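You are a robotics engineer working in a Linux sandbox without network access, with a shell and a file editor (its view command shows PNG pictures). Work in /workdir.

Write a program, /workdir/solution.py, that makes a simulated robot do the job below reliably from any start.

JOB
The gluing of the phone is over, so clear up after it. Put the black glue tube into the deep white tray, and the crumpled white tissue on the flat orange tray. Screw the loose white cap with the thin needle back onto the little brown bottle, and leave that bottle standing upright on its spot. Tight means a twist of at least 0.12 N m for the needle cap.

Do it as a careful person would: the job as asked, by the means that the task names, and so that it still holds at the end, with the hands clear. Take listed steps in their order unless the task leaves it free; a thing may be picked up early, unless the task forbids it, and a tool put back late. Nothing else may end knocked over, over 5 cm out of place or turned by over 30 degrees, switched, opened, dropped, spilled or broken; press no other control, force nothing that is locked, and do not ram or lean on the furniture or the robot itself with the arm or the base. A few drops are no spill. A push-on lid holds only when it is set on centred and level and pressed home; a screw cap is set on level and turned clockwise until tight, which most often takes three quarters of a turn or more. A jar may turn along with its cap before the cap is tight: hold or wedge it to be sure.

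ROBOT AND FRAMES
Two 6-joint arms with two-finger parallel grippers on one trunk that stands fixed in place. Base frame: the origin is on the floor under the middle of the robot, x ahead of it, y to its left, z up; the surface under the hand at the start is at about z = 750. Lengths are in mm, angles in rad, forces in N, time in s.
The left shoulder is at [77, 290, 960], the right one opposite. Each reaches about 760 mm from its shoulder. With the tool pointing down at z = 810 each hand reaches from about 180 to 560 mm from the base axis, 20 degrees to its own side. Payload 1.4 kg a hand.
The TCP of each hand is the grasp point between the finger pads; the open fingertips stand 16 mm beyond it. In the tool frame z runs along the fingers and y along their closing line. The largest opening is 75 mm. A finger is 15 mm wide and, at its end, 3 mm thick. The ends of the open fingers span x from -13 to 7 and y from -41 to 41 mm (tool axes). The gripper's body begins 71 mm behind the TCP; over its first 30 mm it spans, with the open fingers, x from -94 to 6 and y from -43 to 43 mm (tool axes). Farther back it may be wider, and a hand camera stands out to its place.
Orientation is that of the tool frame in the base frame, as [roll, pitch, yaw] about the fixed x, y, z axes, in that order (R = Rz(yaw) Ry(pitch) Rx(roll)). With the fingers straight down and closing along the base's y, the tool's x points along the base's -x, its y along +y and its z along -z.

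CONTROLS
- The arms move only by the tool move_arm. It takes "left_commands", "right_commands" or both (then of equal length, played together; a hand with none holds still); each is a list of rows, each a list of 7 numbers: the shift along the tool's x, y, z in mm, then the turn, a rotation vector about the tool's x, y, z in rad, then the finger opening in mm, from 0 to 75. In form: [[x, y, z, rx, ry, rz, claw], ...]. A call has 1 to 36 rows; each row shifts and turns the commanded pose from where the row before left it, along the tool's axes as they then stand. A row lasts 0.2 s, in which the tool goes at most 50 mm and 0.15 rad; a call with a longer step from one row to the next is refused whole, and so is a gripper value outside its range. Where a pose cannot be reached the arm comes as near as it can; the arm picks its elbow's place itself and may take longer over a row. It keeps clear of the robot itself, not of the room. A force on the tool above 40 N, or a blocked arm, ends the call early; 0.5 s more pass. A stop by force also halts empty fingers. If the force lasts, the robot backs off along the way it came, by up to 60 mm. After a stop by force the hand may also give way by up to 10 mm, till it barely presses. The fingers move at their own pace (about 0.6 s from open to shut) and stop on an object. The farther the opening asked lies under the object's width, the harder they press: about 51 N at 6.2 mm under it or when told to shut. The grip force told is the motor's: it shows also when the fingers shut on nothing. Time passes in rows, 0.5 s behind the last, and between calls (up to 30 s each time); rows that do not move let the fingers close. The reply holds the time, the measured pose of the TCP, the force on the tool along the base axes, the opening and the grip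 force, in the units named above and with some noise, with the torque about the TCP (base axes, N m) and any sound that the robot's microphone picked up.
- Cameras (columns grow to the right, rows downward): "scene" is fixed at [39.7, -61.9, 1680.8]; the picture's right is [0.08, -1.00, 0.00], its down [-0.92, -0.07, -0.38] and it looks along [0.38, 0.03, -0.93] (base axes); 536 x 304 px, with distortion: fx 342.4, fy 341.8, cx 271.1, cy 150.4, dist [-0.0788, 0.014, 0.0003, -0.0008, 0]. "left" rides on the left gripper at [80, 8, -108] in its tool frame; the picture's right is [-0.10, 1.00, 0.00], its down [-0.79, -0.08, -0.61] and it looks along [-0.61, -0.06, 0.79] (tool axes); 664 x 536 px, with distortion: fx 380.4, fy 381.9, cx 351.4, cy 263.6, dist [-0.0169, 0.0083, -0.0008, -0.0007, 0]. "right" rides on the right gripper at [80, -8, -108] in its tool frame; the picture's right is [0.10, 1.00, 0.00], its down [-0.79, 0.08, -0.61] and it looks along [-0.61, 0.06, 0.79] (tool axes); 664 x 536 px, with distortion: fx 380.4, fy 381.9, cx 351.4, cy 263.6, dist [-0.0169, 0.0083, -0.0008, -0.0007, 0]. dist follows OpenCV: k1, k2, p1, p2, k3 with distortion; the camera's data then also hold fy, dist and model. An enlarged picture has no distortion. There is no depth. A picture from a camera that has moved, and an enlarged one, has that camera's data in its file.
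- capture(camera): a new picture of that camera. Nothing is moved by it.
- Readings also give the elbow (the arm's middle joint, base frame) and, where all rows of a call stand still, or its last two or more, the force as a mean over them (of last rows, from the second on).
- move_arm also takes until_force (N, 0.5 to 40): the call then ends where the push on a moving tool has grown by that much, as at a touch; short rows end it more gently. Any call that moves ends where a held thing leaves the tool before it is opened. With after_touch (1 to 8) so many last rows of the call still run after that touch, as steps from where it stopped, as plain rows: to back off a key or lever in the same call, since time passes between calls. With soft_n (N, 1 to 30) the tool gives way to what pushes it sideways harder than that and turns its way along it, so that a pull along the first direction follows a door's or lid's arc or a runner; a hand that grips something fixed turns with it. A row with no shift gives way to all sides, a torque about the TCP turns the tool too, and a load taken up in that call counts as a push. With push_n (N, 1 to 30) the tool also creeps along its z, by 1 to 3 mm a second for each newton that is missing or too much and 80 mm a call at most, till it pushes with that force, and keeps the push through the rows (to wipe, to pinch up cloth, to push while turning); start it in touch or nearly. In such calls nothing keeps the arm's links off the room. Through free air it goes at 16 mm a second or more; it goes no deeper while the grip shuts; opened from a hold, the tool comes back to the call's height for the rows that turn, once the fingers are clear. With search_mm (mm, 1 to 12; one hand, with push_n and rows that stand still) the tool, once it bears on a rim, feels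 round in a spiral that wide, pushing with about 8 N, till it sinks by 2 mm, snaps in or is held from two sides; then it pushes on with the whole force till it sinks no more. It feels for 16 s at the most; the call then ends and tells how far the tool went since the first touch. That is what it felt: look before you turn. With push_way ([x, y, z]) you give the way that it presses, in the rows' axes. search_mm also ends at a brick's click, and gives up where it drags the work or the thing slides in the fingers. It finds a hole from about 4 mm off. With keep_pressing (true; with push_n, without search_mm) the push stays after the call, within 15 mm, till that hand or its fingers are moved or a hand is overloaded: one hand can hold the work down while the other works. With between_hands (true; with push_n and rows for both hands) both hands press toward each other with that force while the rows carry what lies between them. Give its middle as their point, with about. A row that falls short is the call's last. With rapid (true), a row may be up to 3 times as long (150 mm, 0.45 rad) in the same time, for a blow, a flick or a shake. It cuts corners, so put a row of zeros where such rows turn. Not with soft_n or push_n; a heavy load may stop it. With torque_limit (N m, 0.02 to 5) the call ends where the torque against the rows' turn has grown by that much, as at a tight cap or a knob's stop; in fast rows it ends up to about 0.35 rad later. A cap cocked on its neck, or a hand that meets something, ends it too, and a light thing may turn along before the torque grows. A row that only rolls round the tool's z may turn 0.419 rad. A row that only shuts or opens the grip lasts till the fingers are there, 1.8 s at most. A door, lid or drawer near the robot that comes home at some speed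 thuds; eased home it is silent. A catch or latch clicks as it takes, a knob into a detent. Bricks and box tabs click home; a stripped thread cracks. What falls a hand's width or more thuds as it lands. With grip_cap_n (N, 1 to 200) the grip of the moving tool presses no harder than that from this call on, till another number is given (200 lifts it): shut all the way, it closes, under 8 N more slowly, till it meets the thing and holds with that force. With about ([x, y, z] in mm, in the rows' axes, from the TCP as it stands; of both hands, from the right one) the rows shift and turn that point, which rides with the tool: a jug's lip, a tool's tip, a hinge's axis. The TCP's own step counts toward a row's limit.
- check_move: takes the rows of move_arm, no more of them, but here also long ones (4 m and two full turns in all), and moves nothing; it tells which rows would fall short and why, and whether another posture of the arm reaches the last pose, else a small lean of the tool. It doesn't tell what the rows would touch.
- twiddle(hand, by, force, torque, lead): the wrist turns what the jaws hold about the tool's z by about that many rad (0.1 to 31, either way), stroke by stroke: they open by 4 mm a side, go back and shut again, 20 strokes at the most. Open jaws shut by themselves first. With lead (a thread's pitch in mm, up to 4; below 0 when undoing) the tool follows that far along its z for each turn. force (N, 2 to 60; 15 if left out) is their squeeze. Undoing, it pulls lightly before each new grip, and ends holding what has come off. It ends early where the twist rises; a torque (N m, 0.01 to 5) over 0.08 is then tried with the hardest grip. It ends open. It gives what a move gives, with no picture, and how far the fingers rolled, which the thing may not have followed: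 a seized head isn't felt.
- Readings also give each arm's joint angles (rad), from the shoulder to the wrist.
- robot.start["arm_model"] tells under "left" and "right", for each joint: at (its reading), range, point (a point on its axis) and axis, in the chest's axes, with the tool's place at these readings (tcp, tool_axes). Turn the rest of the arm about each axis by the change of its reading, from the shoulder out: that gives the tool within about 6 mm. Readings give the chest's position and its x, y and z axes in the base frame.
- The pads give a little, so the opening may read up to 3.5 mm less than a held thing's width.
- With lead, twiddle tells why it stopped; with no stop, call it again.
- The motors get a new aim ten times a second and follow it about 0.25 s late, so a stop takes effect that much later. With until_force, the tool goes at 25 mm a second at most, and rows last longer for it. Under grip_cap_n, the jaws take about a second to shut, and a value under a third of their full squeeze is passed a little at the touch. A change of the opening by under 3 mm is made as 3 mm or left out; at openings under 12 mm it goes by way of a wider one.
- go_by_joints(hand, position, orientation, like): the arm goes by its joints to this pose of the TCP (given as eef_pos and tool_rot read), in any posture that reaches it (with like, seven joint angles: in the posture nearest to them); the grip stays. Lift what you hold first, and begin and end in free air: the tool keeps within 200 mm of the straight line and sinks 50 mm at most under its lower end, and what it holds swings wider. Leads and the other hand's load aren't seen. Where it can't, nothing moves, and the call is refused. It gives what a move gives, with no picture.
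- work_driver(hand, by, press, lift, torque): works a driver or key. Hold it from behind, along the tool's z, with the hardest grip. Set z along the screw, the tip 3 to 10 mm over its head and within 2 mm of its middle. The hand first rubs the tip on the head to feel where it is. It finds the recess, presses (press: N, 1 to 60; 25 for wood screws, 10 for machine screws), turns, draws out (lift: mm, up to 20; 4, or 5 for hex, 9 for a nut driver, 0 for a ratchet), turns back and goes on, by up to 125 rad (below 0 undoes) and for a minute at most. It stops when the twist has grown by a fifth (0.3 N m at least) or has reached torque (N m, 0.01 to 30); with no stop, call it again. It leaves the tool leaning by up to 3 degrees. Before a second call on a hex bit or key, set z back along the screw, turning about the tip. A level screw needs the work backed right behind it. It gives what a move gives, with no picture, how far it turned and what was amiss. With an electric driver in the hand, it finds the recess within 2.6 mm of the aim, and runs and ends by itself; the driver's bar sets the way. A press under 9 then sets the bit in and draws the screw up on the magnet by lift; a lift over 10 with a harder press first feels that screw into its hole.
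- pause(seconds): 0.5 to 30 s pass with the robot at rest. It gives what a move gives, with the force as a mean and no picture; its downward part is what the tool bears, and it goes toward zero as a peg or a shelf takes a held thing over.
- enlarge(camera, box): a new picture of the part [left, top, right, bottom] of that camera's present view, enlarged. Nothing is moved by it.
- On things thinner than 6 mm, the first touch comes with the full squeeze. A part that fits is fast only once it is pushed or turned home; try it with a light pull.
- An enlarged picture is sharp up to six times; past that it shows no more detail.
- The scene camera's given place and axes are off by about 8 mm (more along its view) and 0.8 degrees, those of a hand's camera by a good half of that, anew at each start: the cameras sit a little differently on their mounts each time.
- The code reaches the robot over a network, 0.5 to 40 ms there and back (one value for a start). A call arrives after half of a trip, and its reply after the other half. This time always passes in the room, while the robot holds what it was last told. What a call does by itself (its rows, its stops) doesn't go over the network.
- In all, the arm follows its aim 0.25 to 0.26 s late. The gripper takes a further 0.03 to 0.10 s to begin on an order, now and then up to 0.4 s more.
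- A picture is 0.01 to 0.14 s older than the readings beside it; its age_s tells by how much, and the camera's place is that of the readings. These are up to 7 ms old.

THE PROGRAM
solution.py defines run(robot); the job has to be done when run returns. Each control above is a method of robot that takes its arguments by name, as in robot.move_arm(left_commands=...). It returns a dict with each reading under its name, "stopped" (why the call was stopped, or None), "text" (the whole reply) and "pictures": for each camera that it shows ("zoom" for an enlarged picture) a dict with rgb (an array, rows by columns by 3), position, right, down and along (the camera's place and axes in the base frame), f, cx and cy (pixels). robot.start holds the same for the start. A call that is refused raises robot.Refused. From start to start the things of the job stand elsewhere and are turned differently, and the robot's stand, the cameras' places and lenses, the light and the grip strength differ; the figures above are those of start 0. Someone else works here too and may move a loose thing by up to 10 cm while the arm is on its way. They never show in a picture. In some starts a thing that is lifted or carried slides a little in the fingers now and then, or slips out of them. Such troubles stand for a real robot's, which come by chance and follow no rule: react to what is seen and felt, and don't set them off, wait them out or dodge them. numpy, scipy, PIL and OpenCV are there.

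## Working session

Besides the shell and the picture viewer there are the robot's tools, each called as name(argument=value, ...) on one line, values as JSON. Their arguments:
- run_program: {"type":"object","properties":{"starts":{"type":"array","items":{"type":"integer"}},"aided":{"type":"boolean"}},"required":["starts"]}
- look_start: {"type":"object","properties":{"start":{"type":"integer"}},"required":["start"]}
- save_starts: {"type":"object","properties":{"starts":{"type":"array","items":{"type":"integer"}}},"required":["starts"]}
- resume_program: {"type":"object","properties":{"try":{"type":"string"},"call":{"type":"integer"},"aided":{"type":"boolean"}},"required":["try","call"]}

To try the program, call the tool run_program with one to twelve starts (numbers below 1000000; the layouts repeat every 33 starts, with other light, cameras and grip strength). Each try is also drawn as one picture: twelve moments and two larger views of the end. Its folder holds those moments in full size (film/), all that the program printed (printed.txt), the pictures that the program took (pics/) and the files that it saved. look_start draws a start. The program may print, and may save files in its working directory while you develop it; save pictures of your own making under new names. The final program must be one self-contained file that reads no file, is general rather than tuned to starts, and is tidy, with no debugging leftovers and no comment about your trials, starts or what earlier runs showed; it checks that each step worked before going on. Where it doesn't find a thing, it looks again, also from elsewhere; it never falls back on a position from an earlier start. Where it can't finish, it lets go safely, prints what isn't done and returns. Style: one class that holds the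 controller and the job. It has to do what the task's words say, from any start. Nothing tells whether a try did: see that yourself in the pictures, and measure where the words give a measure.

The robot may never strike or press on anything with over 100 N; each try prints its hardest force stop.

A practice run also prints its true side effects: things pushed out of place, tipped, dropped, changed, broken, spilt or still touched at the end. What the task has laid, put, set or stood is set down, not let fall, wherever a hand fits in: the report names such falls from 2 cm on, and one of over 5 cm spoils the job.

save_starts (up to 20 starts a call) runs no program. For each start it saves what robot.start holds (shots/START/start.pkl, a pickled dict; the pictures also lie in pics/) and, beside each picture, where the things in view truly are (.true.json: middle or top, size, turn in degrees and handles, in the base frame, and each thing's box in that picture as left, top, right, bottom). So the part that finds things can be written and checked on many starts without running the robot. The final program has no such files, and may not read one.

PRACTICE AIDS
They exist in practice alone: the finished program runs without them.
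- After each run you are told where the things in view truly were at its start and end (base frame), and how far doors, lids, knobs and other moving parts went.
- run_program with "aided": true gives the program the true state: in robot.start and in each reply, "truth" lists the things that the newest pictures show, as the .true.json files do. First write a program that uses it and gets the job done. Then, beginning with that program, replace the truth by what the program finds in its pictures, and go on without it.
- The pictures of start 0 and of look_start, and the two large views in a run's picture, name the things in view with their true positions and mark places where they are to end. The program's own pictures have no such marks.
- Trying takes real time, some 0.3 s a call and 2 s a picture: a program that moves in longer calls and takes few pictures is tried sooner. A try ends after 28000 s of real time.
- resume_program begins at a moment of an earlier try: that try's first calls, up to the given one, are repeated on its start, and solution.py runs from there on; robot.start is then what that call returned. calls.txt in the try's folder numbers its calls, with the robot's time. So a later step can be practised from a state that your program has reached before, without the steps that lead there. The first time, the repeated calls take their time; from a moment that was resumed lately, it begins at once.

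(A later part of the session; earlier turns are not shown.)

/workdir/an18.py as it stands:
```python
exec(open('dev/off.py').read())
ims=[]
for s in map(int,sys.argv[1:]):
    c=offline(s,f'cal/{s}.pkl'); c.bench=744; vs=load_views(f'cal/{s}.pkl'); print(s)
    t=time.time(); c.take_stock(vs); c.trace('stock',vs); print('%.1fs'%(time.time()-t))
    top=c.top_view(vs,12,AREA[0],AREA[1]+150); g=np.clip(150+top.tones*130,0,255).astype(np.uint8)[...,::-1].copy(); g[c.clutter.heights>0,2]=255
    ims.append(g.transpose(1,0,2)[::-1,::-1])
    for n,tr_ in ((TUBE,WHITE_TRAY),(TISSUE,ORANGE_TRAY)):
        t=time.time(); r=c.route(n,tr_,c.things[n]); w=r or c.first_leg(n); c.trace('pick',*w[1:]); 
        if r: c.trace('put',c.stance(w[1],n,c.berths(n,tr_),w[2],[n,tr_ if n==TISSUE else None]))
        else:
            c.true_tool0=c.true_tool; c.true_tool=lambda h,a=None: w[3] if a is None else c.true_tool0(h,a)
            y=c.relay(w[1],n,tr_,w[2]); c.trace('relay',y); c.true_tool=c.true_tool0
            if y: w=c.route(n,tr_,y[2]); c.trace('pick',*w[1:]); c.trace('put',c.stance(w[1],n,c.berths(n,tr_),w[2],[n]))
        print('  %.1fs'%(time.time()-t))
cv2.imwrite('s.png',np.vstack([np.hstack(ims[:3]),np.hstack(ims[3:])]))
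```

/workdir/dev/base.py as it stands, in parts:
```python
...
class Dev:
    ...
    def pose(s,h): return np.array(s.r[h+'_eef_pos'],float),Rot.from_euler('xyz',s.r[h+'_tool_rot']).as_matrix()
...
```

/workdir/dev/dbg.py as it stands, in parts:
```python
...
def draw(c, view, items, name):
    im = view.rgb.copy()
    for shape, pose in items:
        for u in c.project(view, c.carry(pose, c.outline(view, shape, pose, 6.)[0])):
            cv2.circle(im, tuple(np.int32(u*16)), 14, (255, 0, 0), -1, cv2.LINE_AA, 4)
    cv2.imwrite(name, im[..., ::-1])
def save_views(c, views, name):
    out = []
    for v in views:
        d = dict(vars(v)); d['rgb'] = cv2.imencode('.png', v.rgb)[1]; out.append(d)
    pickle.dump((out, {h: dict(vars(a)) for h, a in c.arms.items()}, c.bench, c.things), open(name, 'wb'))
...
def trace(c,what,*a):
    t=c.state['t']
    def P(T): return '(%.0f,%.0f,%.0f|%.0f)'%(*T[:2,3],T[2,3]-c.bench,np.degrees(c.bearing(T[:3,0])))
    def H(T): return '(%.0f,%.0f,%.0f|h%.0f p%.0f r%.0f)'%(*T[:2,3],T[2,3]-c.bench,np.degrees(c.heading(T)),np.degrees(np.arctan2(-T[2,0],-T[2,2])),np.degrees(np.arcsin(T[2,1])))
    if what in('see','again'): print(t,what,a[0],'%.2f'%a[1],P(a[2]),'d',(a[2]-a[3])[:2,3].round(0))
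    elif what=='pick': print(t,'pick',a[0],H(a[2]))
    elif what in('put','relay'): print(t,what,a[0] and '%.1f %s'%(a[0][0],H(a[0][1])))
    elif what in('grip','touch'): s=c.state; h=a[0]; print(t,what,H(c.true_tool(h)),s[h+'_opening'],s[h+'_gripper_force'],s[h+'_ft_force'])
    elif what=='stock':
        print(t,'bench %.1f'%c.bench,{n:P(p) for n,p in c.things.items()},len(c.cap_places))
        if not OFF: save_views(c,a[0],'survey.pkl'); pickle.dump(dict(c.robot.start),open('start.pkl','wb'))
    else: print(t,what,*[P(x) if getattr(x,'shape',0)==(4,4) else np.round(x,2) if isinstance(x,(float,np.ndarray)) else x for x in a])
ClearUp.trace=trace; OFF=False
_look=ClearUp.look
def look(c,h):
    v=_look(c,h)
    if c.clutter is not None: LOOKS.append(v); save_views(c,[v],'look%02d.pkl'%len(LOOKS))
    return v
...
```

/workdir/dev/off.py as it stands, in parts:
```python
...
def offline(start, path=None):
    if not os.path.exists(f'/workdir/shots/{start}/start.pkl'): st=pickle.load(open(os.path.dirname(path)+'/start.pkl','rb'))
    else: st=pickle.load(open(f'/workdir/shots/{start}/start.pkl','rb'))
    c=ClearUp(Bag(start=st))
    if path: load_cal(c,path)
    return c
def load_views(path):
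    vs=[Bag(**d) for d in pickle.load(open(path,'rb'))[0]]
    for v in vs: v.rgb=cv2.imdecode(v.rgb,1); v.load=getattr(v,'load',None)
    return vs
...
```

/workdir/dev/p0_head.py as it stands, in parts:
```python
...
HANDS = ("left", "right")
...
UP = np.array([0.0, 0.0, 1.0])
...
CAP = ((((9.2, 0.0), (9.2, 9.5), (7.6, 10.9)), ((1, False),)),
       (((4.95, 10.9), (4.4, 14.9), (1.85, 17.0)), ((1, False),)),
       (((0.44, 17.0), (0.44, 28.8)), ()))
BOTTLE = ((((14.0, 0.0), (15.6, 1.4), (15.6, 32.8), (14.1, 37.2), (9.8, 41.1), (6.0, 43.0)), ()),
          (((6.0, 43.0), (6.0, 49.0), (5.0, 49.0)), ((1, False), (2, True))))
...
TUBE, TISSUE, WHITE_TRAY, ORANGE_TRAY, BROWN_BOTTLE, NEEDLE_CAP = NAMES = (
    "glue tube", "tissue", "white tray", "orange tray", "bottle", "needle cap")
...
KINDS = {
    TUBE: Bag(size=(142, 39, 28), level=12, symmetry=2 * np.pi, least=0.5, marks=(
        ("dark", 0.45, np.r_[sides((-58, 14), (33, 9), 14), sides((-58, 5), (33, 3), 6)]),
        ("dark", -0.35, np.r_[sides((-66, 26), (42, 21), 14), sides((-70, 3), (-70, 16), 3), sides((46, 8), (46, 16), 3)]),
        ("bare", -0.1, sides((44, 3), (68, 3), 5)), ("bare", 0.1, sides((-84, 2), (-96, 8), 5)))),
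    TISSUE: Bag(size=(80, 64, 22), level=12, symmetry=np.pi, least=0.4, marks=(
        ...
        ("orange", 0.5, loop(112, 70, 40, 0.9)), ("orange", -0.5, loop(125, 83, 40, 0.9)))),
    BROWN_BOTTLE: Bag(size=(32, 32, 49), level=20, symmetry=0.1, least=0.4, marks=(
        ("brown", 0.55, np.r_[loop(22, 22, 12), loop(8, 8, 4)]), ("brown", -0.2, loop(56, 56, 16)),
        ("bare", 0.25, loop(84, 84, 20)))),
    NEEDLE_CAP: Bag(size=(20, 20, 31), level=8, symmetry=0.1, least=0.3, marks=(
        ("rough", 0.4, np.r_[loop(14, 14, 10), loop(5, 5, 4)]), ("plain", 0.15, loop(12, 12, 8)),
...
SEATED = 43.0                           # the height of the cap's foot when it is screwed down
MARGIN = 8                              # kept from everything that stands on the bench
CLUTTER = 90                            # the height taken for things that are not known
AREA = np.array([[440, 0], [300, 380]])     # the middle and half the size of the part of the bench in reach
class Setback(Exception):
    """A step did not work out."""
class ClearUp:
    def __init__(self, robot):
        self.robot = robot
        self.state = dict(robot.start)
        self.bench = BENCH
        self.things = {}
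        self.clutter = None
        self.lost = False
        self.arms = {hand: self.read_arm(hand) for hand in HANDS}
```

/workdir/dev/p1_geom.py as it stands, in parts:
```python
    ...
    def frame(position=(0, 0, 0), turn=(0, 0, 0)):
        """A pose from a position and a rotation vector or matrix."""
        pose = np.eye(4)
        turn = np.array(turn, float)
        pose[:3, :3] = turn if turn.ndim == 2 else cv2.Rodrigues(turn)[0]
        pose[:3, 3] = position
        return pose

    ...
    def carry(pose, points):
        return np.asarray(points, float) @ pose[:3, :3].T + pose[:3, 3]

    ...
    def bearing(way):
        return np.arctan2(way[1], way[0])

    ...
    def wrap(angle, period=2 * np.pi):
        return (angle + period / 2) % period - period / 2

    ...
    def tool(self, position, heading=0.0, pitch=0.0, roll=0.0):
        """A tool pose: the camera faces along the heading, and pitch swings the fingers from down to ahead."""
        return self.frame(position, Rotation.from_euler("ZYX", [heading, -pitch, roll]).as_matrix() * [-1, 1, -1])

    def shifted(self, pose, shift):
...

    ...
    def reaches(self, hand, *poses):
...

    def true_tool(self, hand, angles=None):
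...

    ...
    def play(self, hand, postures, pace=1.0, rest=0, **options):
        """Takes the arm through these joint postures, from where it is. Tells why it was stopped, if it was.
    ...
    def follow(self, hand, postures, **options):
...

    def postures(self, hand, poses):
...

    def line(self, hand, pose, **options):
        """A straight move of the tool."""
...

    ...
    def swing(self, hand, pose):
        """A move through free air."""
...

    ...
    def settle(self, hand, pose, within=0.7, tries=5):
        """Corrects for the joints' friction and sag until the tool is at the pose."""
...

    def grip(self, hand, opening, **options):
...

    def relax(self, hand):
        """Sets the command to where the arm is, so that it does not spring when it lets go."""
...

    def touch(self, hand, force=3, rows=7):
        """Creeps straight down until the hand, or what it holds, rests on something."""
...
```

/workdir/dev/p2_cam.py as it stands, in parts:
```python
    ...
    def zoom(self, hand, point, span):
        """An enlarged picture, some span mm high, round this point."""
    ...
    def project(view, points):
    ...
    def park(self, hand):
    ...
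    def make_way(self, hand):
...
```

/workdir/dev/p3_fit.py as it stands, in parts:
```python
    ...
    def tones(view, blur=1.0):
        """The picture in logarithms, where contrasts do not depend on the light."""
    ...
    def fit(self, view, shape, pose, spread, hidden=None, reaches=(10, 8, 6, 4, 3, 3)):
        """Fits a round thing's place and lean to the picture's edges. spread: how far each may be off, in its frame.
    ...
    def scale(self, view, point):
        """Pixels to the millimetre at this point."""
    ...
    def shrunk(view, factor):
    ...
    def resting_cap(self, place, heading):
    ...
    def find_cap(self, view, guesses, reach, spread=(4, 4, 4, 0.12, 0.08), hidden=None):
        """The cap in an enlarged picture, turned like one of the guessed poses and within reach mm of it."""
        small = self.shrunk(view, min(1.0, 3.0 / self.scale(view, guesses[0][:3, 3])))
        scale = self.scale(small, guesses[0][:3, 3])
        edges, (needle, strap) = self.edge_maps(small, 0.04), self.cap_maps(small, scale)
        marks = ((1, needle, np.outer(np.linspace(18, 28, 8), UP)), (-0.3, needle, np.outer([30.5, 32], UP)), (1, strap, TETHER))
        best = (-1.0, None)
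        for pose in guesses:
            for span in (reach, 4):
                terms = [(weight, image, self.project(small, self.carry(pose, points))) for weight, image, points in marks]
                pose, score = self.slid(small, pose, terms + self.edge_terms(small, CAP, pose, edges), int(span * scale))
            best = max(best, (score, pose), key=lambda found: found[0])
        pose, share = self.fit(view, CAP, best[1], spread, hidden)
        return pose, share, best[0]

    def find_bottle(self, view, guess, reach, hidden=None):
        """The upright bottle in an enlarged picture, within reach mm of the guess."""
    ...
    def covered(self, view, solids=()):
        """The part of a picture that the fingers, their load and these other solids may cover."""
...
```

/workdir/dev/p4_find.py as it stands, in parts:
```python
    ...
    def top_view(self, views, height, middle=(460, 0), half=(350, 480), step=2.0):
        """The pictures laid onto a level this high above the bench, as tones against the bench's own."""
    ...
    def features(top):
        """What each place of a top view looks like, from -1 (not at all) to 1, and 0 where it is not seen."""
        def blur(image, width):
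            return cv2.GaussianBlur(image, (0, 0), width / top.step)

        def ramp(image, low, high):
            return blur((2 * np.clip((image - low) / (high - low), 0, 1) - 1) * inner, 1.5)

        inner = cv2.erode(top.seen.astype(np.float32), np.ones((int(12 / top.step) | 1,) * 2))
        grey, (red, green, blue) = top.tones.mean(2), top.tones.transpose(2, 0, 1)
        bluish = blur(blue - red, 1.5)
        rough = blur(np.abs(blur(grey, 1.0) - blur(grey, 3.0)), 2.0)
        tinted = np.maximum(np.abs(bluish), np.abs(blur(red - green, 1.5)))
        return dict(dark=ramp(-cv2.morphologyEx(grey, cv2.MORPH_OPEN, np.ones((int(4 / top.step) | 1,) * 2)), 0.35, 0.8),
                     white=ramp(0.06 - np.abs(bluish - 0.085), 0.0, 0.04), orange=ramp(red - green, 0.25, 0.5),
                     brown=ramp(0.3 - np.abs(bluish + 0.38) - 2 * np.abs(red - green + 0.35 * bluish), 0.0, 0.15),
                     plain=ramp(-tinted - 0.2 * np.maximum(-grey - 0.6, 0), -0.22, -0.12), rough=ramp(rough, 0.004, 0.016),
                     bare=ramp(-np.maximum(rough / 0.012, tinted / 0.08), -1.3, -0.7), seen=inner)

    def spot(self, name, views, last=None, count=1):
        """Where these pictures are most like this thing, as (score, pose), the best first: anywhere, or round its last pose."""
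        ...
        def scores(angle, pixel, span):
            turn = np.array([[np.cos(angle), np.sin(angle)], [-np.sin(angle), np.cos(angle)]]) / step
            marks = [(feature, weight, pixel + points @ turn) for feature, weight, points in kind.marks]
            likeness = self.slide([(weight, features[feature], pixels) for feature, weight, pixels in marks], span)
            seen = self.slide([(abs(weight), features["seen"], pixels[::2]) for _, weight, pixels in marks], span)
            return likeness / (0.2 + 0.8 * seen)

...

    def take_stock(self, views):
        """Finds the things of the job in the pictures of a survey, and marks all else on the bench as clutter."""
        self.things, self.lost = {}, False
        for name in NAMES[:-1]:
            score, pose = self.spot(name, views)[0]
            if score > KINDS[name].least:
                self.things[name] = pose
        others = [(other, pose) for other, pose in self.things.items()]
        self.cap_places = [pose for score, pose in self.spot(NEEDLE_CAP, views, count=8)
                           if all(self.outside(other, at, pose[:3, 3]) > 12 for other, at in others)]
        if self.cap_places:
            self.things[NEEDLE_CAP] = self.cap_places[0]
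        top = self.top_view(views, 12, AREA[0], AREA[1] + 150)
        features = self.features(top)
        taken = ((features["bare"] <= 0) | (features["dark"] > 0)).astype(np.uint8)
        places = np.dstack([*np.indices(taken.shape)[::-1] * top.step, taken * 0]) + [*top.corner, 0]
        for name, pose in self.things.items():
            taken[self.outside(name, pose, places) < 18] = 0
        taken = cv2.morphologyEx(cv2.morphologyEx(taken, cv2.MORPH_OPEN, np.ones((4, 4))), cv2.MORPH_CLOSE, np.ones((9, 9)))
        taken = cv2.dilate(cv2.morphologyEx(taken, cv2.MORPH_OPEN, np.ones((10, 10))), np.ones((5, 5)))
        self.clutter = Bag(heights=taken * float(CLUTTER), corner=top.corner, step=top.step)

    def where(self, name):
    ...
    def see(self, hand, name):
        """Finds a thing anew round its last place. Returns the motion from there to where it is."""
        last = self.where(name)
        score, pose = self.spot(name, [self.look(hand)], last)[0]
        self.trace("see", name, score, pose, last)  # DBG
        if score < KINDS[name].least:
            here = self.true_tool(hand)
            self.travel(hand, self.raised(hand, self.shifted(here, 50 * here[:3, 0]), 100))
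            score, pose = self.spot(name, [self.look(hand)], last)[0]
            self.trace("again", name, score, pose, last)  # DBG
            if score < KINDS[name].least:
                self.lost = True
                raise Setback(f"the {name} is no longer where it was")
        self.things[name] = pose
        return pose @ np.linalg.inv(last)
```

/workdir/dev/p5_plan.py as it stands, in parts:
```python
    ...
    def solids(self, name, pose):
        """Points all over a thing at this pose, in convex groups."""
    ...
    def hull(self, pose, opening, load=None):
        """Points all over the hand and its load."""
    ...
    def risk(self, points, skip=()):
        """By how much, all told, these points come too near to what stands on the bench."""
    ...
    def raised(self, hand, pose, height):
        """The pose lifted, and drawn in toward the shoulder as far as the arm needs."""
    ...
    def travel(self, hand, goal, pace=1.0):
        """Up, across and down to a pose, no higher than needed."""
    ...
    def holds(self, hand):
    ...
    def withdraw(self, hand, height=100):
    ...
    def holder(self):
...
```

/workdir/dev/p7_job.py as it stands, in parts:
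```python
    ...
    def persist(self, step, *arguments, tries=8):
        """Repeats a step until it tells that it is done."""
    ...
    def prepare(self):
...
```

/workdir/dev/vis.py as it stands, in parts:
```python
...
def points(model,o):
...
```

View /workdir/s.png

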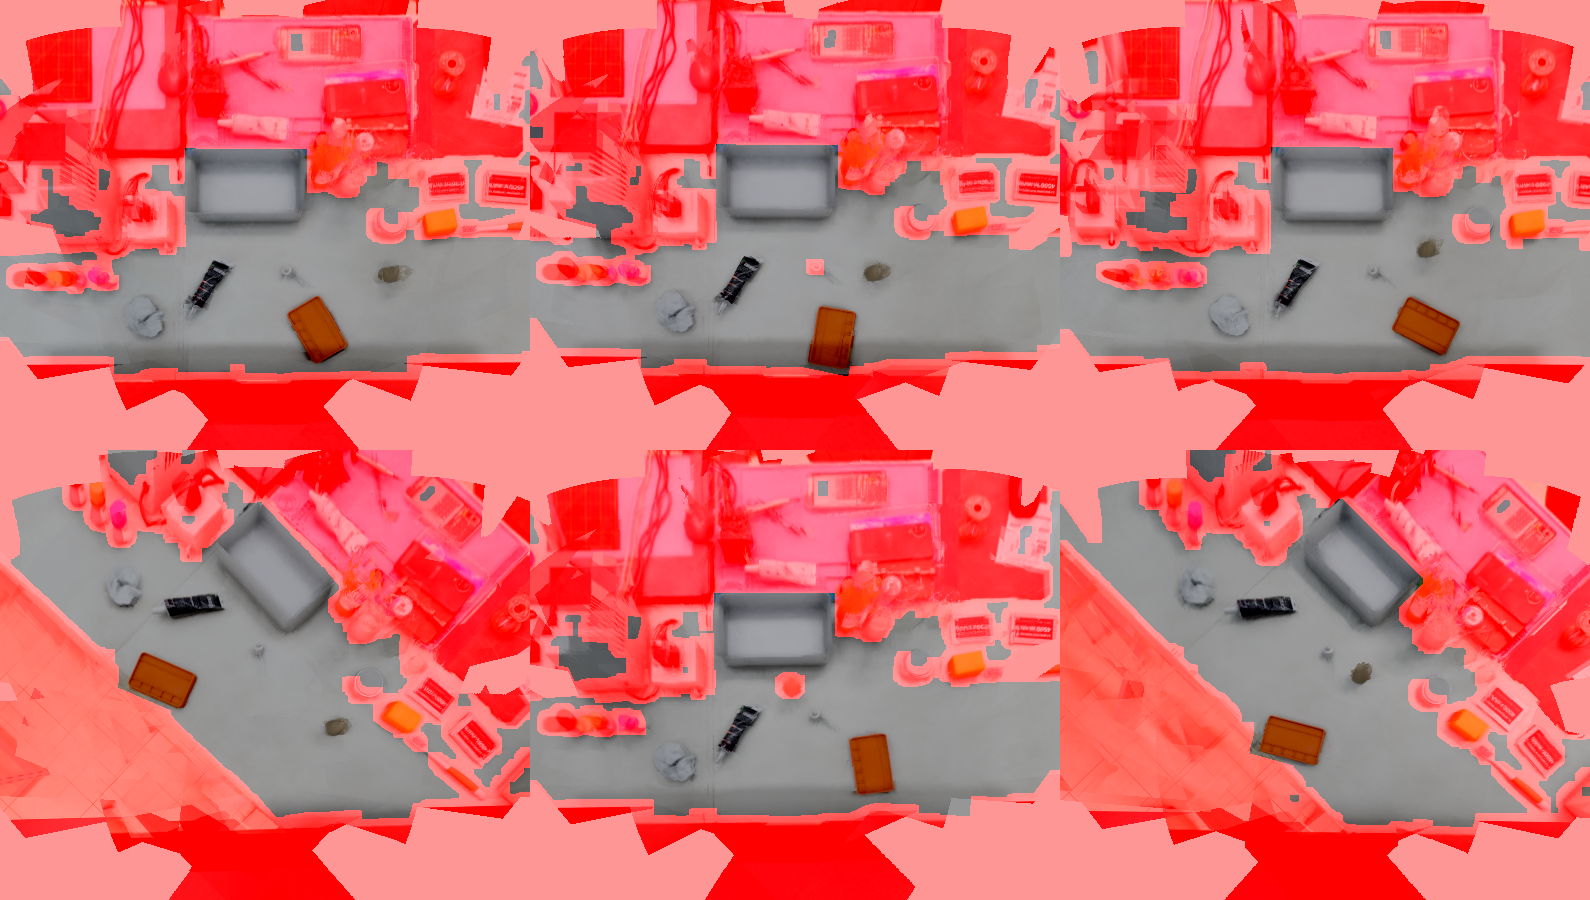

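```bash
cd /workdir; cat > an19.py <<'EOF'
exec(open('dev/off.py').read())
P={0:((341,-251),(342,-49)),1:((344,-160),(350,-47)),2:((390,-206),(343,-101)),3:((334,-141),(488,9)),14:((414,4),(355,-44)),22:((438,-73),(481,-5))}
ims=[]
for s in P:
    c=offline(s,f'cal/{s}.pkl'); c.bench=744; vs=load_views(f'cal/{s}.pkl')
    row=[]
    for k,l in enumerate((20,8)):
        t=c.top_view(vs,l,P[s][k],(50,50),2.); m=t.tones[22:29,22:29].mean((0,1)); print(s,k,'grey %.2f blue %.3f rg %.3f'%(m.mean(),m[2]-m[0],m[0]-m[1]),end=' | ')
        row.append(np.clip(150+t.tones*130,0,255).astype(np.uint8)[...,::-1]); row.append(np.dstack([np.clip(128+(t.tones[...,2]-t.tones[...,0])*900,0,255).astype(np.uint8)]*3))
    ims.append(cv2.resize(np.vstack(row),None,fx=4,fy=4))
    print(); t0=time.time()
    for sc,p in c.spot(NEEDLE_CAP,vs,count=6):
        ok=[]
        for v in vs:
            u=c.project(v,p[:3,3]).astype(int)
            if (u>40).all() and u[0]<624 and u[1]<496 and c.arms[v.hand].free[u[1]-20:u[1]+40,u[0]-20:u[0]+20].all(): ok.append(v)
        ok.sort(key=lambda v:np.linalg.norm(v.pose[:3,3]-p[:3,3])); r=[]
        for v in ok[:2]:
            q,sh,s2=c.find_cap(v,[c.resting_cap(p[:3,3],a) for a in np.arange(18)*np.pi/9],8); r.append('%.2f %.0f'%(s2,np.degrees(c.bearing(q[:3,2]))))
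        print('    ',p[:2,3].round(),'%.2f'%sc,r)
    print(time.time()-t0)
cv2.imwrite('s.png',np.hstack(ims))
EOF
python an19.py
```

```text
0 0 grey -0.41 blue -0.204 rg 0.086 | 0 1 grey -0.26 blue 0.004 rg 0.006 | 
     [342. -49.] 0.92 ['2.34 55', '2.22 58']
     [160. 298.] 0.88 ['0.32 120']
     [297. 242.] 0.80 ['0.60 10', '0.51 -133']
     [194. 168.] 0.79 ['1.02 -127', '0.41 59']
     [ 460. -227.] 0.79 ['0.68 -166', '0.44 19']
     [ 347. -295.] 0.77 ['0.31 -80', '0.20 -124']
2.5196192264556885
1 0 grey -0.40 blue -0.199 rg 0.079 | 1 1 grey -0.22 blue 0.003 rg 0.008 | 
     [207. 168.] 0.92 ['0.93 -116', '0.47 73']
     [350. -47.] 0.90 ['2.28 57', '1.97 60']
     [176. 302.] 0.90 ['0.34 140']
     [328. -82.] 0.86 ['0.80 -158', '0.86 -141']
     [ 482. -248.] 0.84 ['0.44 110', '0.31 63']
     [474. -72.] 0.83 ['0.65 157', '0.73 167']
2.4545419216156006
2 0 grey -0.44 blue -0.212 rg 0.082 | 2 1 grey -0.28 blue 0.000 rg 0.005 | 
     [ 343. -101.] 0.92 ['2.15 53', '2.03 62']
     [ 325. -131.] 0.81 ['0.74 -121', '0.99 -172']
     [ 160. -302.] 0.82 ['0.39 -120']
     [470. 293.] 0.81 ['1.19 -101', '0.30 -116']
     [260. 160.] 0.79 ['0.70 -144', '1.29 -73']
     [ 466. -130.] 0.79 ['0.59 114', '0.58 161']
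2.4132745265960693
3 0 grey -0.44 blue -0.230 rg 0.091 | 3 1 grey -0.26 blue -0.013 rg 0.009 | 
     [488.   9.] 0.99 ['1.91 11', '1.72 23']
     [652.  76.] 0.88 ['0.59 177', '0.32 -39']
     [592.  18.] 0.81 ['0.39 126', '0.30 -54']
     [ 152. -179.] 0.83 []
     [542. -24.] 0.78 ['0.57 101', '0.65 116']
     [ 428. -180.] 0.77 ['1.03 9', '0.35 -57']
2.2285478115081787
14 0 grey -0.49 blue -0.214 rg 0.088 | 14 1 grey -0.27 blue 0.005 rg 0.005 | 
     [355. -44.] 0.91 ['2.24 54', '1.77 57']
     [210. 168.] 0.90 ['0.76 -90', '0.31 -22']
     [174. 297.] 0.86 ['0.27 -40']
     [ 164. -236.] 0.88 ['0.34 20']
     [ 487. -235.] 0.81 ['0.37 -179', '0.29 -81']
     [ 146. -280.] 0.84 ['0.36 20']
1.9935152530670166
22 0 grey -0.62 blue -0.219 rg 0.087 | 22 1 grey -0.35 blue 0.012 rg -0.003 | 
     [481.  -5.] 0.96 ['1.86 6', '1.86 13']
     [716.   2.] 0.80 ['0.86 -56', '0.35 60']
     [ 572. -128.] 0.78 ['0.58 -79', '0.51 -116']
     [ 490. -225.] 0.77 ['0.82 -14', '0.91 34']
     [ 145. -382.] 0.79 ['0.49 -120']
     [538. -99.] 0.76 ['0.57 -102', '0.67 -116']
2.2360496520996094
```

```bash
cd /workdir; cat > dev/sub.py <<'EOF'
def sub(path,*pairs):
    path='/workdir/dev/'+path; s=open(path).read()
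    for a,b in pairs:
        assert s.count(a)>=1,(path,a)
        s=s.replace(a,b)
    open(path,'w').write(s)
def cut(path,start,end,new):
    path='/workdir/dev/'+path; s=open(path).read(); a=s.index(start); b=s.index(end,a) if end else len(s)
    open(path,'w').write(s[:a]+new+s[b:])
EOF
python - <<'EOF'
exec(open('/workdir/dev/sub.py').read())
sub('p4_find.py',
("brown=ramp(0.3 - np.abs(bluish + 0.38) - 2 * np.abs(red - green + 0.35 * bluish), 0.0, 0.15)","brown=ramp(0.19 - np.abs(bluish + 0.25) - 2 * np.abs(blur(red - green, 1.5) + 0.4 * bluish), 0.0, 0.08)"),
("return likeness / (0.2 + 0.8 * seen)","return likeness / (1.0 if last is None else 0.2 + 0.8 * seen)"),
('''        taken = cv2.dilate(cv2.morphologyEx(taken, cv2.MORPH_OPEN, np.ones((10, 10))), np.ones((5, 5)))
        self.clutter = Bag(heights=taken * float(CLUTTER),''','''        free = ndimage.label(cv2.dilate(cv2.morphologyEx(taken, cv2.MORPH_OPEN, np.ones((10, 10))), np.ones((5, 5))) == 0)[0]
        self.clutter = Bag(heights=(free != np.bincount(free[free > 0]).argmax()) * float(CLUTTER),'''))
cut('p4_find.py','    def take_stock','        top = self.top_view(views, 12, AREA[0]','''    def spot_cap(self, views, last=None):
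        """The loose cap, told from other small things by its needle and strap in the two nearest pictures."""
        best = (0.0, None)
        for _, place in self.spot(NEEDLE_CAP, views, last, 8):
            shown = []
            for view in sorted(views, key=lambda view: np.linalg.norm(view.pose[:3, 3] - place[:3, 3])):
                x, y = self.project(view, place[:3, 3]).astype(int)
                if 20 < x < view.rgb.shape[1] - 20 and y > 20 and self.arms[view.hand].free[y - 15:y + 30, x - 15:x + 15].sum() == 1350:
                    shown.append(view)
            guesses = [self.resting_cap(place[:3, 3], heading) for heading in np.arange(24) * np.pi / 12]
            fits = [self.find_cap(view, guesses, 8) for view in shown[:2]]
            if fits:
                pose = fits[0][0]
                best = max(best, (np.mean([fit[2] for fit in fits]), self.resting_cap(pose[:3, 3], self.bearing(pose[:3, 2]))),
                           key=lambda found: found[0])
        return best

    def find(self, name, views, last=None):
        score, pose = self.spot_cap(views, last) if name == NEEDLE_CAP else self.spot(name, views, last)[0]
        if last is not None and pose is not None: self.trace("see", name, score, pose, last)  # DBG
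        return pose if score > KINDS[name].least else None

    def take_stock(self, views):
        """Finds the things of the job in the pictures of a survey, and marks all else on the bench as clutter."""
        found = {name: self.find(name, views) for name in NAMES}
        self.things, self.lost = {name: pose for name, pose in found.items() if pose is not None}, False
''')
cut('p4_find.py','        score, pose = self.spot(name, [self.look(hand)], last)[0]',None,'''        pose = self.find(name, [self.look(hand)], last)
        if pose is None:
            here = self.true_tool(hand)
            self.travel(hand, self.raised(hand, self.shifted(here, 50 * here[:3, 0] * [1, 1, 0]), 100))
            pose = self.find(name, [self.look(hand)], last)
        if pose is None:
            self.lost = True
            raise Setback(f"the {name} is no longer where it was")
        self.things[name] = pose
        return pose @ np.linalg.inv(last)
''')
sub('p0_head.py',("symmetry=0.1, least=0.3, marks","symmetry=0.1, least=1.4, marks"),("size=(32, 32, 49)","size=(32, 32, 72)"),
("        self.lost = False\n","        self.lost = False\n        self.strap = 0.0                # the way that the strap points once the cap is on\n        self.tight = False\n"))
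sub('dbg.py',(",len(c.cap_places))",")"))
sub('p3_fit.py',('''        small = self.shrunk(view, min(1.0, 3.0 / self.scale(view, guesses[0][:3, 3])))''','''        small = self.shrunk(view, min(1.0, 3.0 / self.scale(view, guesses[0][:3, 3])))'''))
EOF
cat > dev/p6_cap.py <<'EOF'

    # ---------------------------------------------------------------- the cap

    def arc(self, hand, held, point):
        """The longest run of reachable tool poses that turn the held cap clockwise, upright at this point."""
        poses = [self.frame(point, -UP * turn) @ np.linalg.inv(held) for turn in np.arange(36) * np.pi / 18]
        runs = [[]]
        for pose, reached in zip(poses * 2, [self.reaches(hand, pose) for pose in poses] * 2):
            if reached:
                runs[-1].append(pose)
            else:
                runs.append([])
        return max(runs, key=len)

    def pinch(self, cap, heading, pitch, depth):
        """The tool pose that has the cap's skirt between the fingertips, which reach this far below the middle of its foot."""
        pose = self.tool([0, 0, 0], heading, pitch)
        lowest = self.hull(pose, CAP_WIDE)[:12, 2].min()
        pose[:3, 3] = self.carry(cap, [0, 0, 5]) - self.carry(pose, [1.5, 0, 11])
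        pose[2, 3] = cap[2, 3] - depth - lowest
        return pose

    def see_loose_cap(self, hand):
        last = self.where(NEEDLE_CAP)
        view, heading = self.zoom(hand, self.carry(last, [-6, 0, 8]), 80), self.bearing(last[:3, 2])
        guesses = [self.shifted(self.resting_cap(last[:3, 3], heading + turn), UP * (last[2, 3] - self.resting_cap((0, 0), 0)[2, 3]))
                   for turn in np.radians([0, 10, -10])]
        pose, share, score = self.find_cap(view, guesses, 15, hidden=self.covered(view))
        self.trace("loose", view, [(CAP, pose)], pose, share, score)  # DBG
        if share < 0.55 or score < KINDS[NEEDLE_CAP].least:
            self.see(hand, NEEDLE_CAP)
            raise Setback("the cap has been moved")
        self.things[NEEDLE_CAP] = self.frame(pose[:3, 3], self.resting_cap((0, 0), self.bearing(pose[:3, 2]))[:3, :3])

    def take_cap(self):
        cap, neck, options = self.where(NEEDLE_CAP), self.where(BROWN_BOTTLE)[:3, 3] + 49 * UP, []
        for hand, flip, pitch in product(HANDS, (0, np.pi), np.radians(np.arange(-13, 40, 5))):
            pose = self.pinch(cap, self.bearing(cap[:3, 2]) + flip, pitch, -0.5)
            tilt = np.arccos(-pose[:3, 2] @ cap[:3, 2])
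            if tilt < 0.8 and self.reaches(hand, pose, self.shifted(pose, 25 * UP)):
                cost = 6 * tilt + self.risk(self.hull(pose, CAP_WIDE), [NEEDLE_CAP]) / 20
                options.append((cost, hand, flip, pitch, np.linalg.inv(pose) @ cap))
        ways = []
        for hand in HANDS:
            upright = len(self.arc(hand, np.linalg.inv(self.pinch(np.eye(4), 0, 0, 0)), neck))
            for cost, _, flip, pitch, held in sorted((o for o in options if o[1] == hand), key=lambda option: option[0])[:4]:
                run = len(self.arc(hand, held, neck))
                if min(run, upright) > 3:
                    ways.append((cost - run / 12 - upright / 4, hand, flip, pitch))
        if not ways:
            raise Setback("no hand reaches both the cap and the bottle")
        _, hand, flip, pitch = min(ways, key=lambda way: way[0])

        def aim():
            return self.pinch(self.things[NEEDLE_CAP], self.bearing(self.things[NEEDLE_CAP][:3, 2]) + flip, pitch, -0.5)

        self.trace("pick", hand, pitch, aim())  # DBG
        self.make_way(hand)
        self.arms[hand].opening = CAP_WIDE
        self.travel(hand, self.raised(hand, aim(), 90))
        for height in (45, 22, 10):
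            self.see_loose_cap(hand)
            self.line(hand, self.raised(hand, aim(), height), pace=0.4, rest=1)
        self.see_loose_cap(hand)
        self.settle(hand, self.shifted(aim(), 10 * UP), 1.0, 3)
        self.line(hand, aim(), pace=0.15, rest=1)
        self.settle(hand, aim(), 1.0, 3)
        self.shut_on_cap(hand)
        self.arms[hand].load = Bag(name=NEEDLE_CAP, pose=np.linalg.inv(aim()) @ self.things[NEEDLE_CAP], home=aim())
        self.line(hand, self.raised(hand, aim(), 25), pace=0.3, rest=1)
        return hand

    def shut_on_cap(self, hand):
        self.grip(hand, 25)
        self.grip(hand, 0, grip_cap_n=200)
        self.trace("grip", hand)  # DBG
        if not 14 < self.state[hand + "_opening"] < 21:
            raise Setback("the fingers missed the cap")

    def see_held_cap(self, hand, view, tilts):
        """Where the cap sits in the fingers, in which it may have slid or tipped."""
        load = self.arms[hand].load
        guesses = [view.tool @ self.frame([0, 0, 11], [0, tilt, 0]) @ self.frame([0, 0, -11]) @ load.pose for tilt in np.radians(tilts)]
        pose, share, score = self.find_cap(view, guesses, 8, (3, 1.5, 5, 0.03, 0.1), self.covered(view))
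        self.trace("held", view, [(CAP, pose)], (np.linalg.inv(view.tool) @ pose)[:3, 2:].T.ravel(), share, score)  # DBG
        if share < 0.45 or not self.holds(hand):
            raise Setback("the cap is not seen in the fingers")
        load.pose = np.linalg.inv(view.tool) @ pose
        return pose

    def see_bottle(self, hand, view, cap, reach):
        """The standing bottle in this enlarged picture, beside or under a cap at this pose."""
        last = self.where(BROWN_BOTTLE)
        pose, share, score = self.find_bottle(view, last[:3, 3], reach, self.covered(view, self.solids(NEEDLE_CAP, cap)))
        self.trace("bottle", view, [(BOTTLE, pose)], pose[:3, 3], share, score)  # DBG
        if share < 0.6 or score < 0.9:
            self.line(hand, self.raised(hand, self.true_tool(hand), max(self.bench + 130 - view.tool[2, 3], 0)), pace=0.5, rest=1)
            self.see(hand, BROWN_BOTTLE)
            raise Setback("the bottle has been moved")
        self.things[BROWN_BOTTLE] = self.frame(pose[:3, 3])
        return pose

    def set_cap_on(self, hand):
        load = self.arms[hand].load
        self.see_held_cap(hand, self.zoom(hand, self.carry(self.true_tool(hand), [0, 0, 6]), 70), range(-20, 21, 4))
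        neck = self.where(BROWN_BOTTLE)[:3, 3] + 49 * UP
        run = self.arc(hand, load.pose, neck)
        if len(run) < 3:
            self.lost = True
            raise Setback(f"the {hand} hand does not reach the bottle")
        turn = self.bearing((run[1] @ load.pose)[:3, 0])
        self.strap = turn + np.pi

        def aim(gap):
            return self.frame(neck + gap * UP, UP * turn) @ np.linalg.inv(load.pose)

        self.travel(hand, self.raised(hand, aim(0), 38), pace=0.7)
        for gap in (18, 8, 3, 3, 3, 3):
            cap = self.true_tool(hand) @ load.pose
            view = self.zoom(hand, (self.carry(cap, 15 * UP) + neck - 25 * UP) / 2, 80 + (cap[2, 3] - neck[2]) / 2)
            cap = self.see_held_cap(hand, view, (0, 4, -4, 8, -8))
            neck = self.carry(self.see_bottle(hand, view, cap, 12), 49 * UP)
            if np.linalg.norm((cap[:3, 3] - neck)[:2]) < 0.9 and cap[2, 3] - neck[2] < 5 and cap[2, 2] > 0.999:
                break
            self.line(hand, aim(gap), pace=0.3, rest=1)
            self.settle(hand, aim(gap))
        self.follow(hand, [], rest=8, push_n=6, push_way=(-self.true_tool(hand)[2, :3]).tolist())
        cap = self.true_tool(hand) @ load.pose
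        view = self.zoom(hand, neck - 12 * UP, 80)
        cap = self.see_held_cap(hand, view, (0, 4, -4))
        seat = (np.linalg.inv(self.see_bottle(hand, view, cap, 6)) @ cap)[:3, 3]
        self.trace("set on", seat)  # DBG
        if seat[2] > 47.2 or np.linalg.norm(seat[:2]) > 2.5:
            self.line(hand, self.shifted(self.true_tool(hand), 20 * UP), pace=0.3, rest=1)
            raise Setback("the cap did not go over the neck")
        self.arms[hand].load = None
        del self.things[NEEDLE_CAP]
        self.stroke(hand, cap)

    def turning(self, hand, cap, most):
        """Tool poses that turn the cap clockwise about its upright axis, as far as the arm reaches."""
        here, poses = self.true_tool(hand), []
        for turn in np.arange(0.1, most, 0.1):
            poses.append(self.frame(cap[:3, 3], -UP * turn) @ self.frame(-cap[:3, 3]) @ here)
            if not self.reaches(hand, poses[-1]):
                return poses[:-1]
        return poses

    def stroke(self, hand, cap):
        """Turns the gripped cap on the standing bottle, which a light push keeps from turning along."""
        before = self.heading(self.true_tool(hand))
        try:
            self.follow(hand, self.postures(hand, self.turning(hand, cap, 4.2)), rest=1, push_n=7,
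                        push_way=(-self.true_tool(hand)[2, :3]).tolist())
        finally:
            self.strap += self.heading(self.true_tool(hand)) - before
        self.trace("stroke", np.degrees(self.wrap(self.heading(self.true_tool(hand)) - before + 2.5) - 2.5))  # DBG
        self.relax(hand)

    def see_capped(self, hand, reach=8):
        """The cap on the standing bottle, and how high its foot is above the bottle's."""
        last = self.where(BROWN_BOTTLE)
        view = self.zoom(hand, self.carry(last, 38 * UP), 85)
        bottle = self.see_bottle(hand, view, last @ self.frame(44 * UP, UP * (self.strap + np.pi)), reach)
        guesses = [bottle @ self.frame(44 * UP, UP * (self.strap + np.pi + turn)) for turn in (0, 0.2, -0.2)]
        cap, share, score = self.find_cap(view, guesses, 2, (1, 1, 3, 0.03, 0.03), self.covered(view))
        seat = (np.linalg.inv(bottle) @ cap)[:3, 3]
        self.trace("capped", view, [(CAP, cap), (BOTTLE, bottle)], seat, share, score)  # DBG
        if share < 0.5 or np.linalg.norm(seat[:2]) > 2.5:
            self.lost = True
            raise Setback("the cap is not seen on the bottle")
        return self.frame(cap[:3, 3], UP * (self.strap + np.pi)), seat[2]

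    def grip_capped(self):
        """Grips the cap on the bottle from above, with the strap between the fingers and ahead of them if that can be."""
        cap, options = self.frame(self.where(BROWN_BOTTLE)[:3, 3] + 44 * UP), []
        for hand in HANDS:
            run = self.arc(hand, np.linalg.inv(self.pinch(np.eye(4), 0, 0, 0)), cap[:3, 3])
            for k, pose in enumerate(run[1:], 1):
                off = abs(self.wrap(self.heading(pose) - self.strap))
                if min(off, np.pi - off) < 0.5:
                    cost = k - len(run) + 12 * (off > 1) + 4 * min(off, np.pi - off) + 8 * self.arms[hand].parked
                    options.append((cost, hand, self.heading(pose), off < 1))
        if not options:
            raise Setback("no hand can grip the cap on the bottle")
        _, hand, heading, ahead = min(options)
        self.make_way(hand)
        self.arms[hand].opening = 36
        self.travel(hand, self.raised(hand, self.pinch(cap, heading, 0, 0), 44))
        for height in (14, 5):
            cap = self.see_capped(hand, 12)[0]
            self.line(hand, self.shifted(self.pinch(cap, heading, 0, 0), height * UP), pace=0.3, rest=1)
            self.settle(hand, self.shifted(self.pinch(cap, heading, 0, 0), height * UP), 1.0, 3)
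        cap = self.see_capped(hand)[0]
        self.line(hand, self.pinch(cap, heading, 0, 0), pace=0.15, rest=1)
        self.settle(hand, self.pinch(cap, heading, 0, 0))
        self.shut_on_cap(hand)
        return hand, ahead

    def screw_down(self):
        """Turns the cap until it is all but down, then lifts the bottle by it."""
        for _ in range(6):
            hand, ahead = self.grip_capped()
            cap, height = self.see_capped(hand)
            if height > SEATED + 0.5 or not ahead:
                self.stroke(hand, cap)
                cap, height = self.see_capped(hand)
            if ahead and height < SEATED + 1.2:
                here = self.true_tool(hand)
                self.arms[hand].load = Bag(name=BROWN_BOTTLE, pose=np.linalg.inv(here) @ cap, home=here)
                self.line(hand, self.raised(hand, here, 15), pace=0.2, rest=1)
                self.see_hanging(hand)
                return hand
            self.release_cap(hand)
        raise Setback("the cap does not go down")

    def release_cap(self, hand):
        self.relax(hand)
        self.grip(hand, 36)
        self.withdraw(hand, 46)

    def see_hanging(self, hand):
        """The bottle that hangs from the gripped cap."""
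        load = self.arms[hand].load
        view = self.zoom(hand, self.carry(self.true_tool(hand) @ load.pose, -6 * UP), 85)
        cap = self.see_held_cap(hand, view, (0, 4, -4, 8, -8))
        bottle, share = self.fit(view, BOTTLE, cap @ self.frame(-SEATED * UP), (1.5, 1.5, 1.5, 0.02, 0.02),
                                 self.covered(view, self.solids(NEEDLE_CAP, cap)))
        self.trace("hanging", view, [(CAP, cap), (BOTTLE, bottle)], (np.linalg.inv(bottle) @ cap)[:3, 3], share)  # DBG
        if share < 0.5:
            load.name, self.things[NEEDLE_CAP] = NEEDLE_CAP, self.resting_cap(cap[:3, 3], 0)
            raise Setback("the cap has come off the bottle")
        return bottle

    def clasp(self, hand, bottle):
        """The level tool pose that has the foot of the hanging bottle between the fingers."""
        heading = self.bearing(bottle[:3, 3] - self.arms[hand].points[0])
        return self.tool(self.carry(bottle, 15 * UP), heading, np.pi / 2) @ self.frame([0, 0, -2])

    def meeting(self, hand):
        """Where this hand can turn the bottle's cap, with the strap away from the other hand, which holds the bottle."""
        helper, load, here = HANDS[hand == "left"], self.arms[hand].load, self.things[BROWN_BOTTLE][:3, 3]
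        middle = np.array([330, 200 * self.arms[hand].side, self.bench])
        for share, height, turn in product(np.linspace(0, 1, 5), (115, 140, 165), (0, 0.4, 0.8)):
            bottle = self.frame(here + share * (middle - here) + height * UP)
            clasp = self.clasp(helper, bottle)
            cap = bottle @ self.frame(SEATED * UP, UP * (self.heading(clasp) - 1.9 - turn))
            poses = [cap @ self.frame(turn=-UP * angle) @ np.linalg.inv(load.pose) for angle in (-0.1, 0, 0.4, 0.8)]
            approach = [clasp @ self.frame([0, 0, z]) for z in (5, -55)]
            if self.reaches(hand, *poses) and self.reaches(helper, *approach) and not any(
                    self.risk(self.hull(pose, 60), [BROWN_BOTTLE]) for pose in approach):
                return poses[1]
        raise Setback("the hands cannot meet at the bottle")

    def tighten(self, hand):
        """The other hand holds the hanging bottle while its cap is turned until the twist has risen."""
        helper, start = HANDS[hand == "left"], self.meeting(hand)
        self.travel(hand, start, pace=0.7)
        clasp = self.clasp(helper, self.see_hanging(hand))
        ready = clasp @ self.frame([0, 0, -55])
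        entry = self.tool(ready[:3, 3] + 70 * UP - 70 * clasp[:3, 2], self.heading(clasp), 0.8)
        self.arms[helper].opening = 60
        self.swing(helper, entry)
        self.swing(helper, ready)
        try:
            for _ in range(5):
                clasp = self.clasp(helper, self.see_hanging(hand))
                self.line(helper, clasp, pace=0.3, rest=1)
                self.settle(helper, clasp, 1.5, 3)
                self.grip(helper, 38)
                self.grip(helper, 0, grip_cap_n=42)
                self.trace("grip", helper)  # DBG
                if not 25 < self.state[helper + "_opening"] < 34:
                    raise Setback("the fingers missed the bottle")
                turns = self.turning(hand, self.true_tool(hand) @ self.arms[hand].load.pose, 1.3)
                stopped = self.play(hand, self.postures(hand, turns), pace=0.25, torque_limit=TWIST)
                self.trace("twist", stopped, np.degrees(self.wrap(self.heading(self.true_tool(hand)) - self.heading(start))), self.state[hand + "_torque"], self.state[helper + "_torque"])  # DBG
                self.tight = "torque" in (stopped or "")
                self.relax(hand)
                self.grip(helper, 60)
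                self.line(helper, ready, pace=0.4, rest=1)
                if self.tight:
                    return
                self.line(hand, start, pace=0.7, rest=1)
            raise Setback("the cap does not get tight")
        finally:
            self.grip(helper, 60)
            self.line(helper, ready, pace=0.4)
            self.swing(helper, entry)
            self.park(helper)

    def stand_bottle(self, hand):
        """Sets the bottle back on its spot."""
        load, place = self.arms[hand].load, self.things[BROWN_BOTTLE][:3, 3]
        self.see_hanging(hand)
        now = self.heading(self.true_tool(hand))
        run = self.arc(hand, load.pose, place + SEATED * UP)
        if not run:
            raise Setback("the bottle's spot is out of reach")
        pose = min(run, key=lambda pose: abs(self.wrap(self.heading(pose) - now)) +
                   self.risk(self.solids(NEEDLE_CAP, pose @ load.pose)[1], [BROWN_BOTTLE]) / 20)
        self.travel(hand, self.raised(hand, pose, 25), pace=0.7)
        self.line(hand, self.shifted(pose, 7 * UP), pace=0.2, rest=1)
        self.touch(hand)
        self.trace("touch", hand)  # DBG
        self.strap = self.bearing(-(self.true_tool(hand) @ load.pose)[:3, 0])
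        self.arms[hand].load = None
        self.release_cap(hand)

    def cap_bottle(self):
        """One try at capping the bottle, from wherever the last one ended. Tells whether it is done."""
        hand = self.holder() or (NEEDLE_CAP in self.things and self.take_cap())
        if hand and self.arms[hand].load.name == NEEDLE_CAP:
            self.tight = False
            self.set_cap_on(hand)
            self.release_cap(hand)
        hand = self.holder() or self.screw_down()
        if not self.tight:
            self.tighten(hand)
        self.stand_bottle(hand)
        return self.see_capped(hand)[1] < SEATED + 1.2
EOF
python - <<'EOF'
exec(open('/workdir/dev/sub.py').read())
sub('p0_head.py',("MARGIN = 8 ","TWIST = 0.24                            # in N m, twice what the cap needs\nCAP_WIDE = 44                           # the opening with which the fingers go round the loose cap\nMARGIN = 8 "))
sub('dbg.py',("    else: print(t,what,*[P(x)","""    elif what in('loose','held','bottle','capped','hanging'):
        global NP; NP+=1; draw(c,a[0],a[1],'f%03d_%s.png'%(NP,what)); save_views(c,[a[0]],'f%03d.pkl'%NP); print(t,NP,what,*[P(x) if getattr(x,'shape',0)==(4,4) else np.round(x,2) for x in a[2:]])
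    else: print(t,what,*[P(x)"""),("OFF=False","OFF=False; NP=0"))
EOF
cat >> dev/p7_job.py <<'EOF'

    def work(self):
        undone = []
        self.prepare()
        for words, step, arguments in (("the glue tube is not in the white tray", self.bring, (TUBE, WHITE_TRAY)),
                                       ("the tissue is not on the orange tray", self.bring, (TISSUE, ORANGE_TRAY)),
                                       ("the cap is not tight on the standing bottle", self.cap_bottle, ())):
            if not self.persist(step, *arguments):
                undone.append(words)
                break
        for hand in HANDS:
            self.park(hand)
        print("Not done: " + "; ".join(undone) if undone else "Done.")
EOF
cat > dev/main.py <<'EOF'


def run(robot):
    ClearUp(robot).work()
EOF
dev/mk.sh main.py; python an18.py 0 1 14 | grep bench
```

```text
0.0 bench 744.0 {'glue tube': '(309,117,0|148)', 'tissue': '(252,241,0|33)', 'white tray': '(511,33,0|90)', 'orange tray': '(229,-105,0|31)', 'bottle': '(341,-253,0|0)', 'needle cap': '(346,-47,3|55)'}
0.0 bench 744.0 {'glue tube': '(318,117,0|147)', 'tissue': '(263,240,0|32)', 'white tray': '(519,31,0|90)', 'orange tray': '(213,-76,0|-12)', 'bottle': '(344,-161,0|-1)', 'needle cap': '(354,-48,3|57)'}
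0.0 bench 744.0 {'glue tube': '(320,119,0|146)', 'tissue': '(264,241,0|31)', 'white tray': '(522,36,0|90)', 'orange tray': '(261,-155,0|8)', 'bottle': '(411,5,0|-4)', 'needle cap': '(362,-46,3|54)'}Traceback (most recent call last):
  File "/workdir/an18.py", line 16, in <module>
    cv2.imwrite('s.png',np.vstack([np.hstack(ims[:3]),np.hstack(ims[3:])]))
                                                      ~~~~~~~~~^^^^^^^^^
    return _nx.concatenate(arrs, 1, dtype=dtype, casting=casting)
           ~~~~~~~~~~~~~~~^^^^^^^^^^^^^^^^^^^^^^^^^^^^^^^^^^^^^^^
ValueError: need at least one array to concatenate
```

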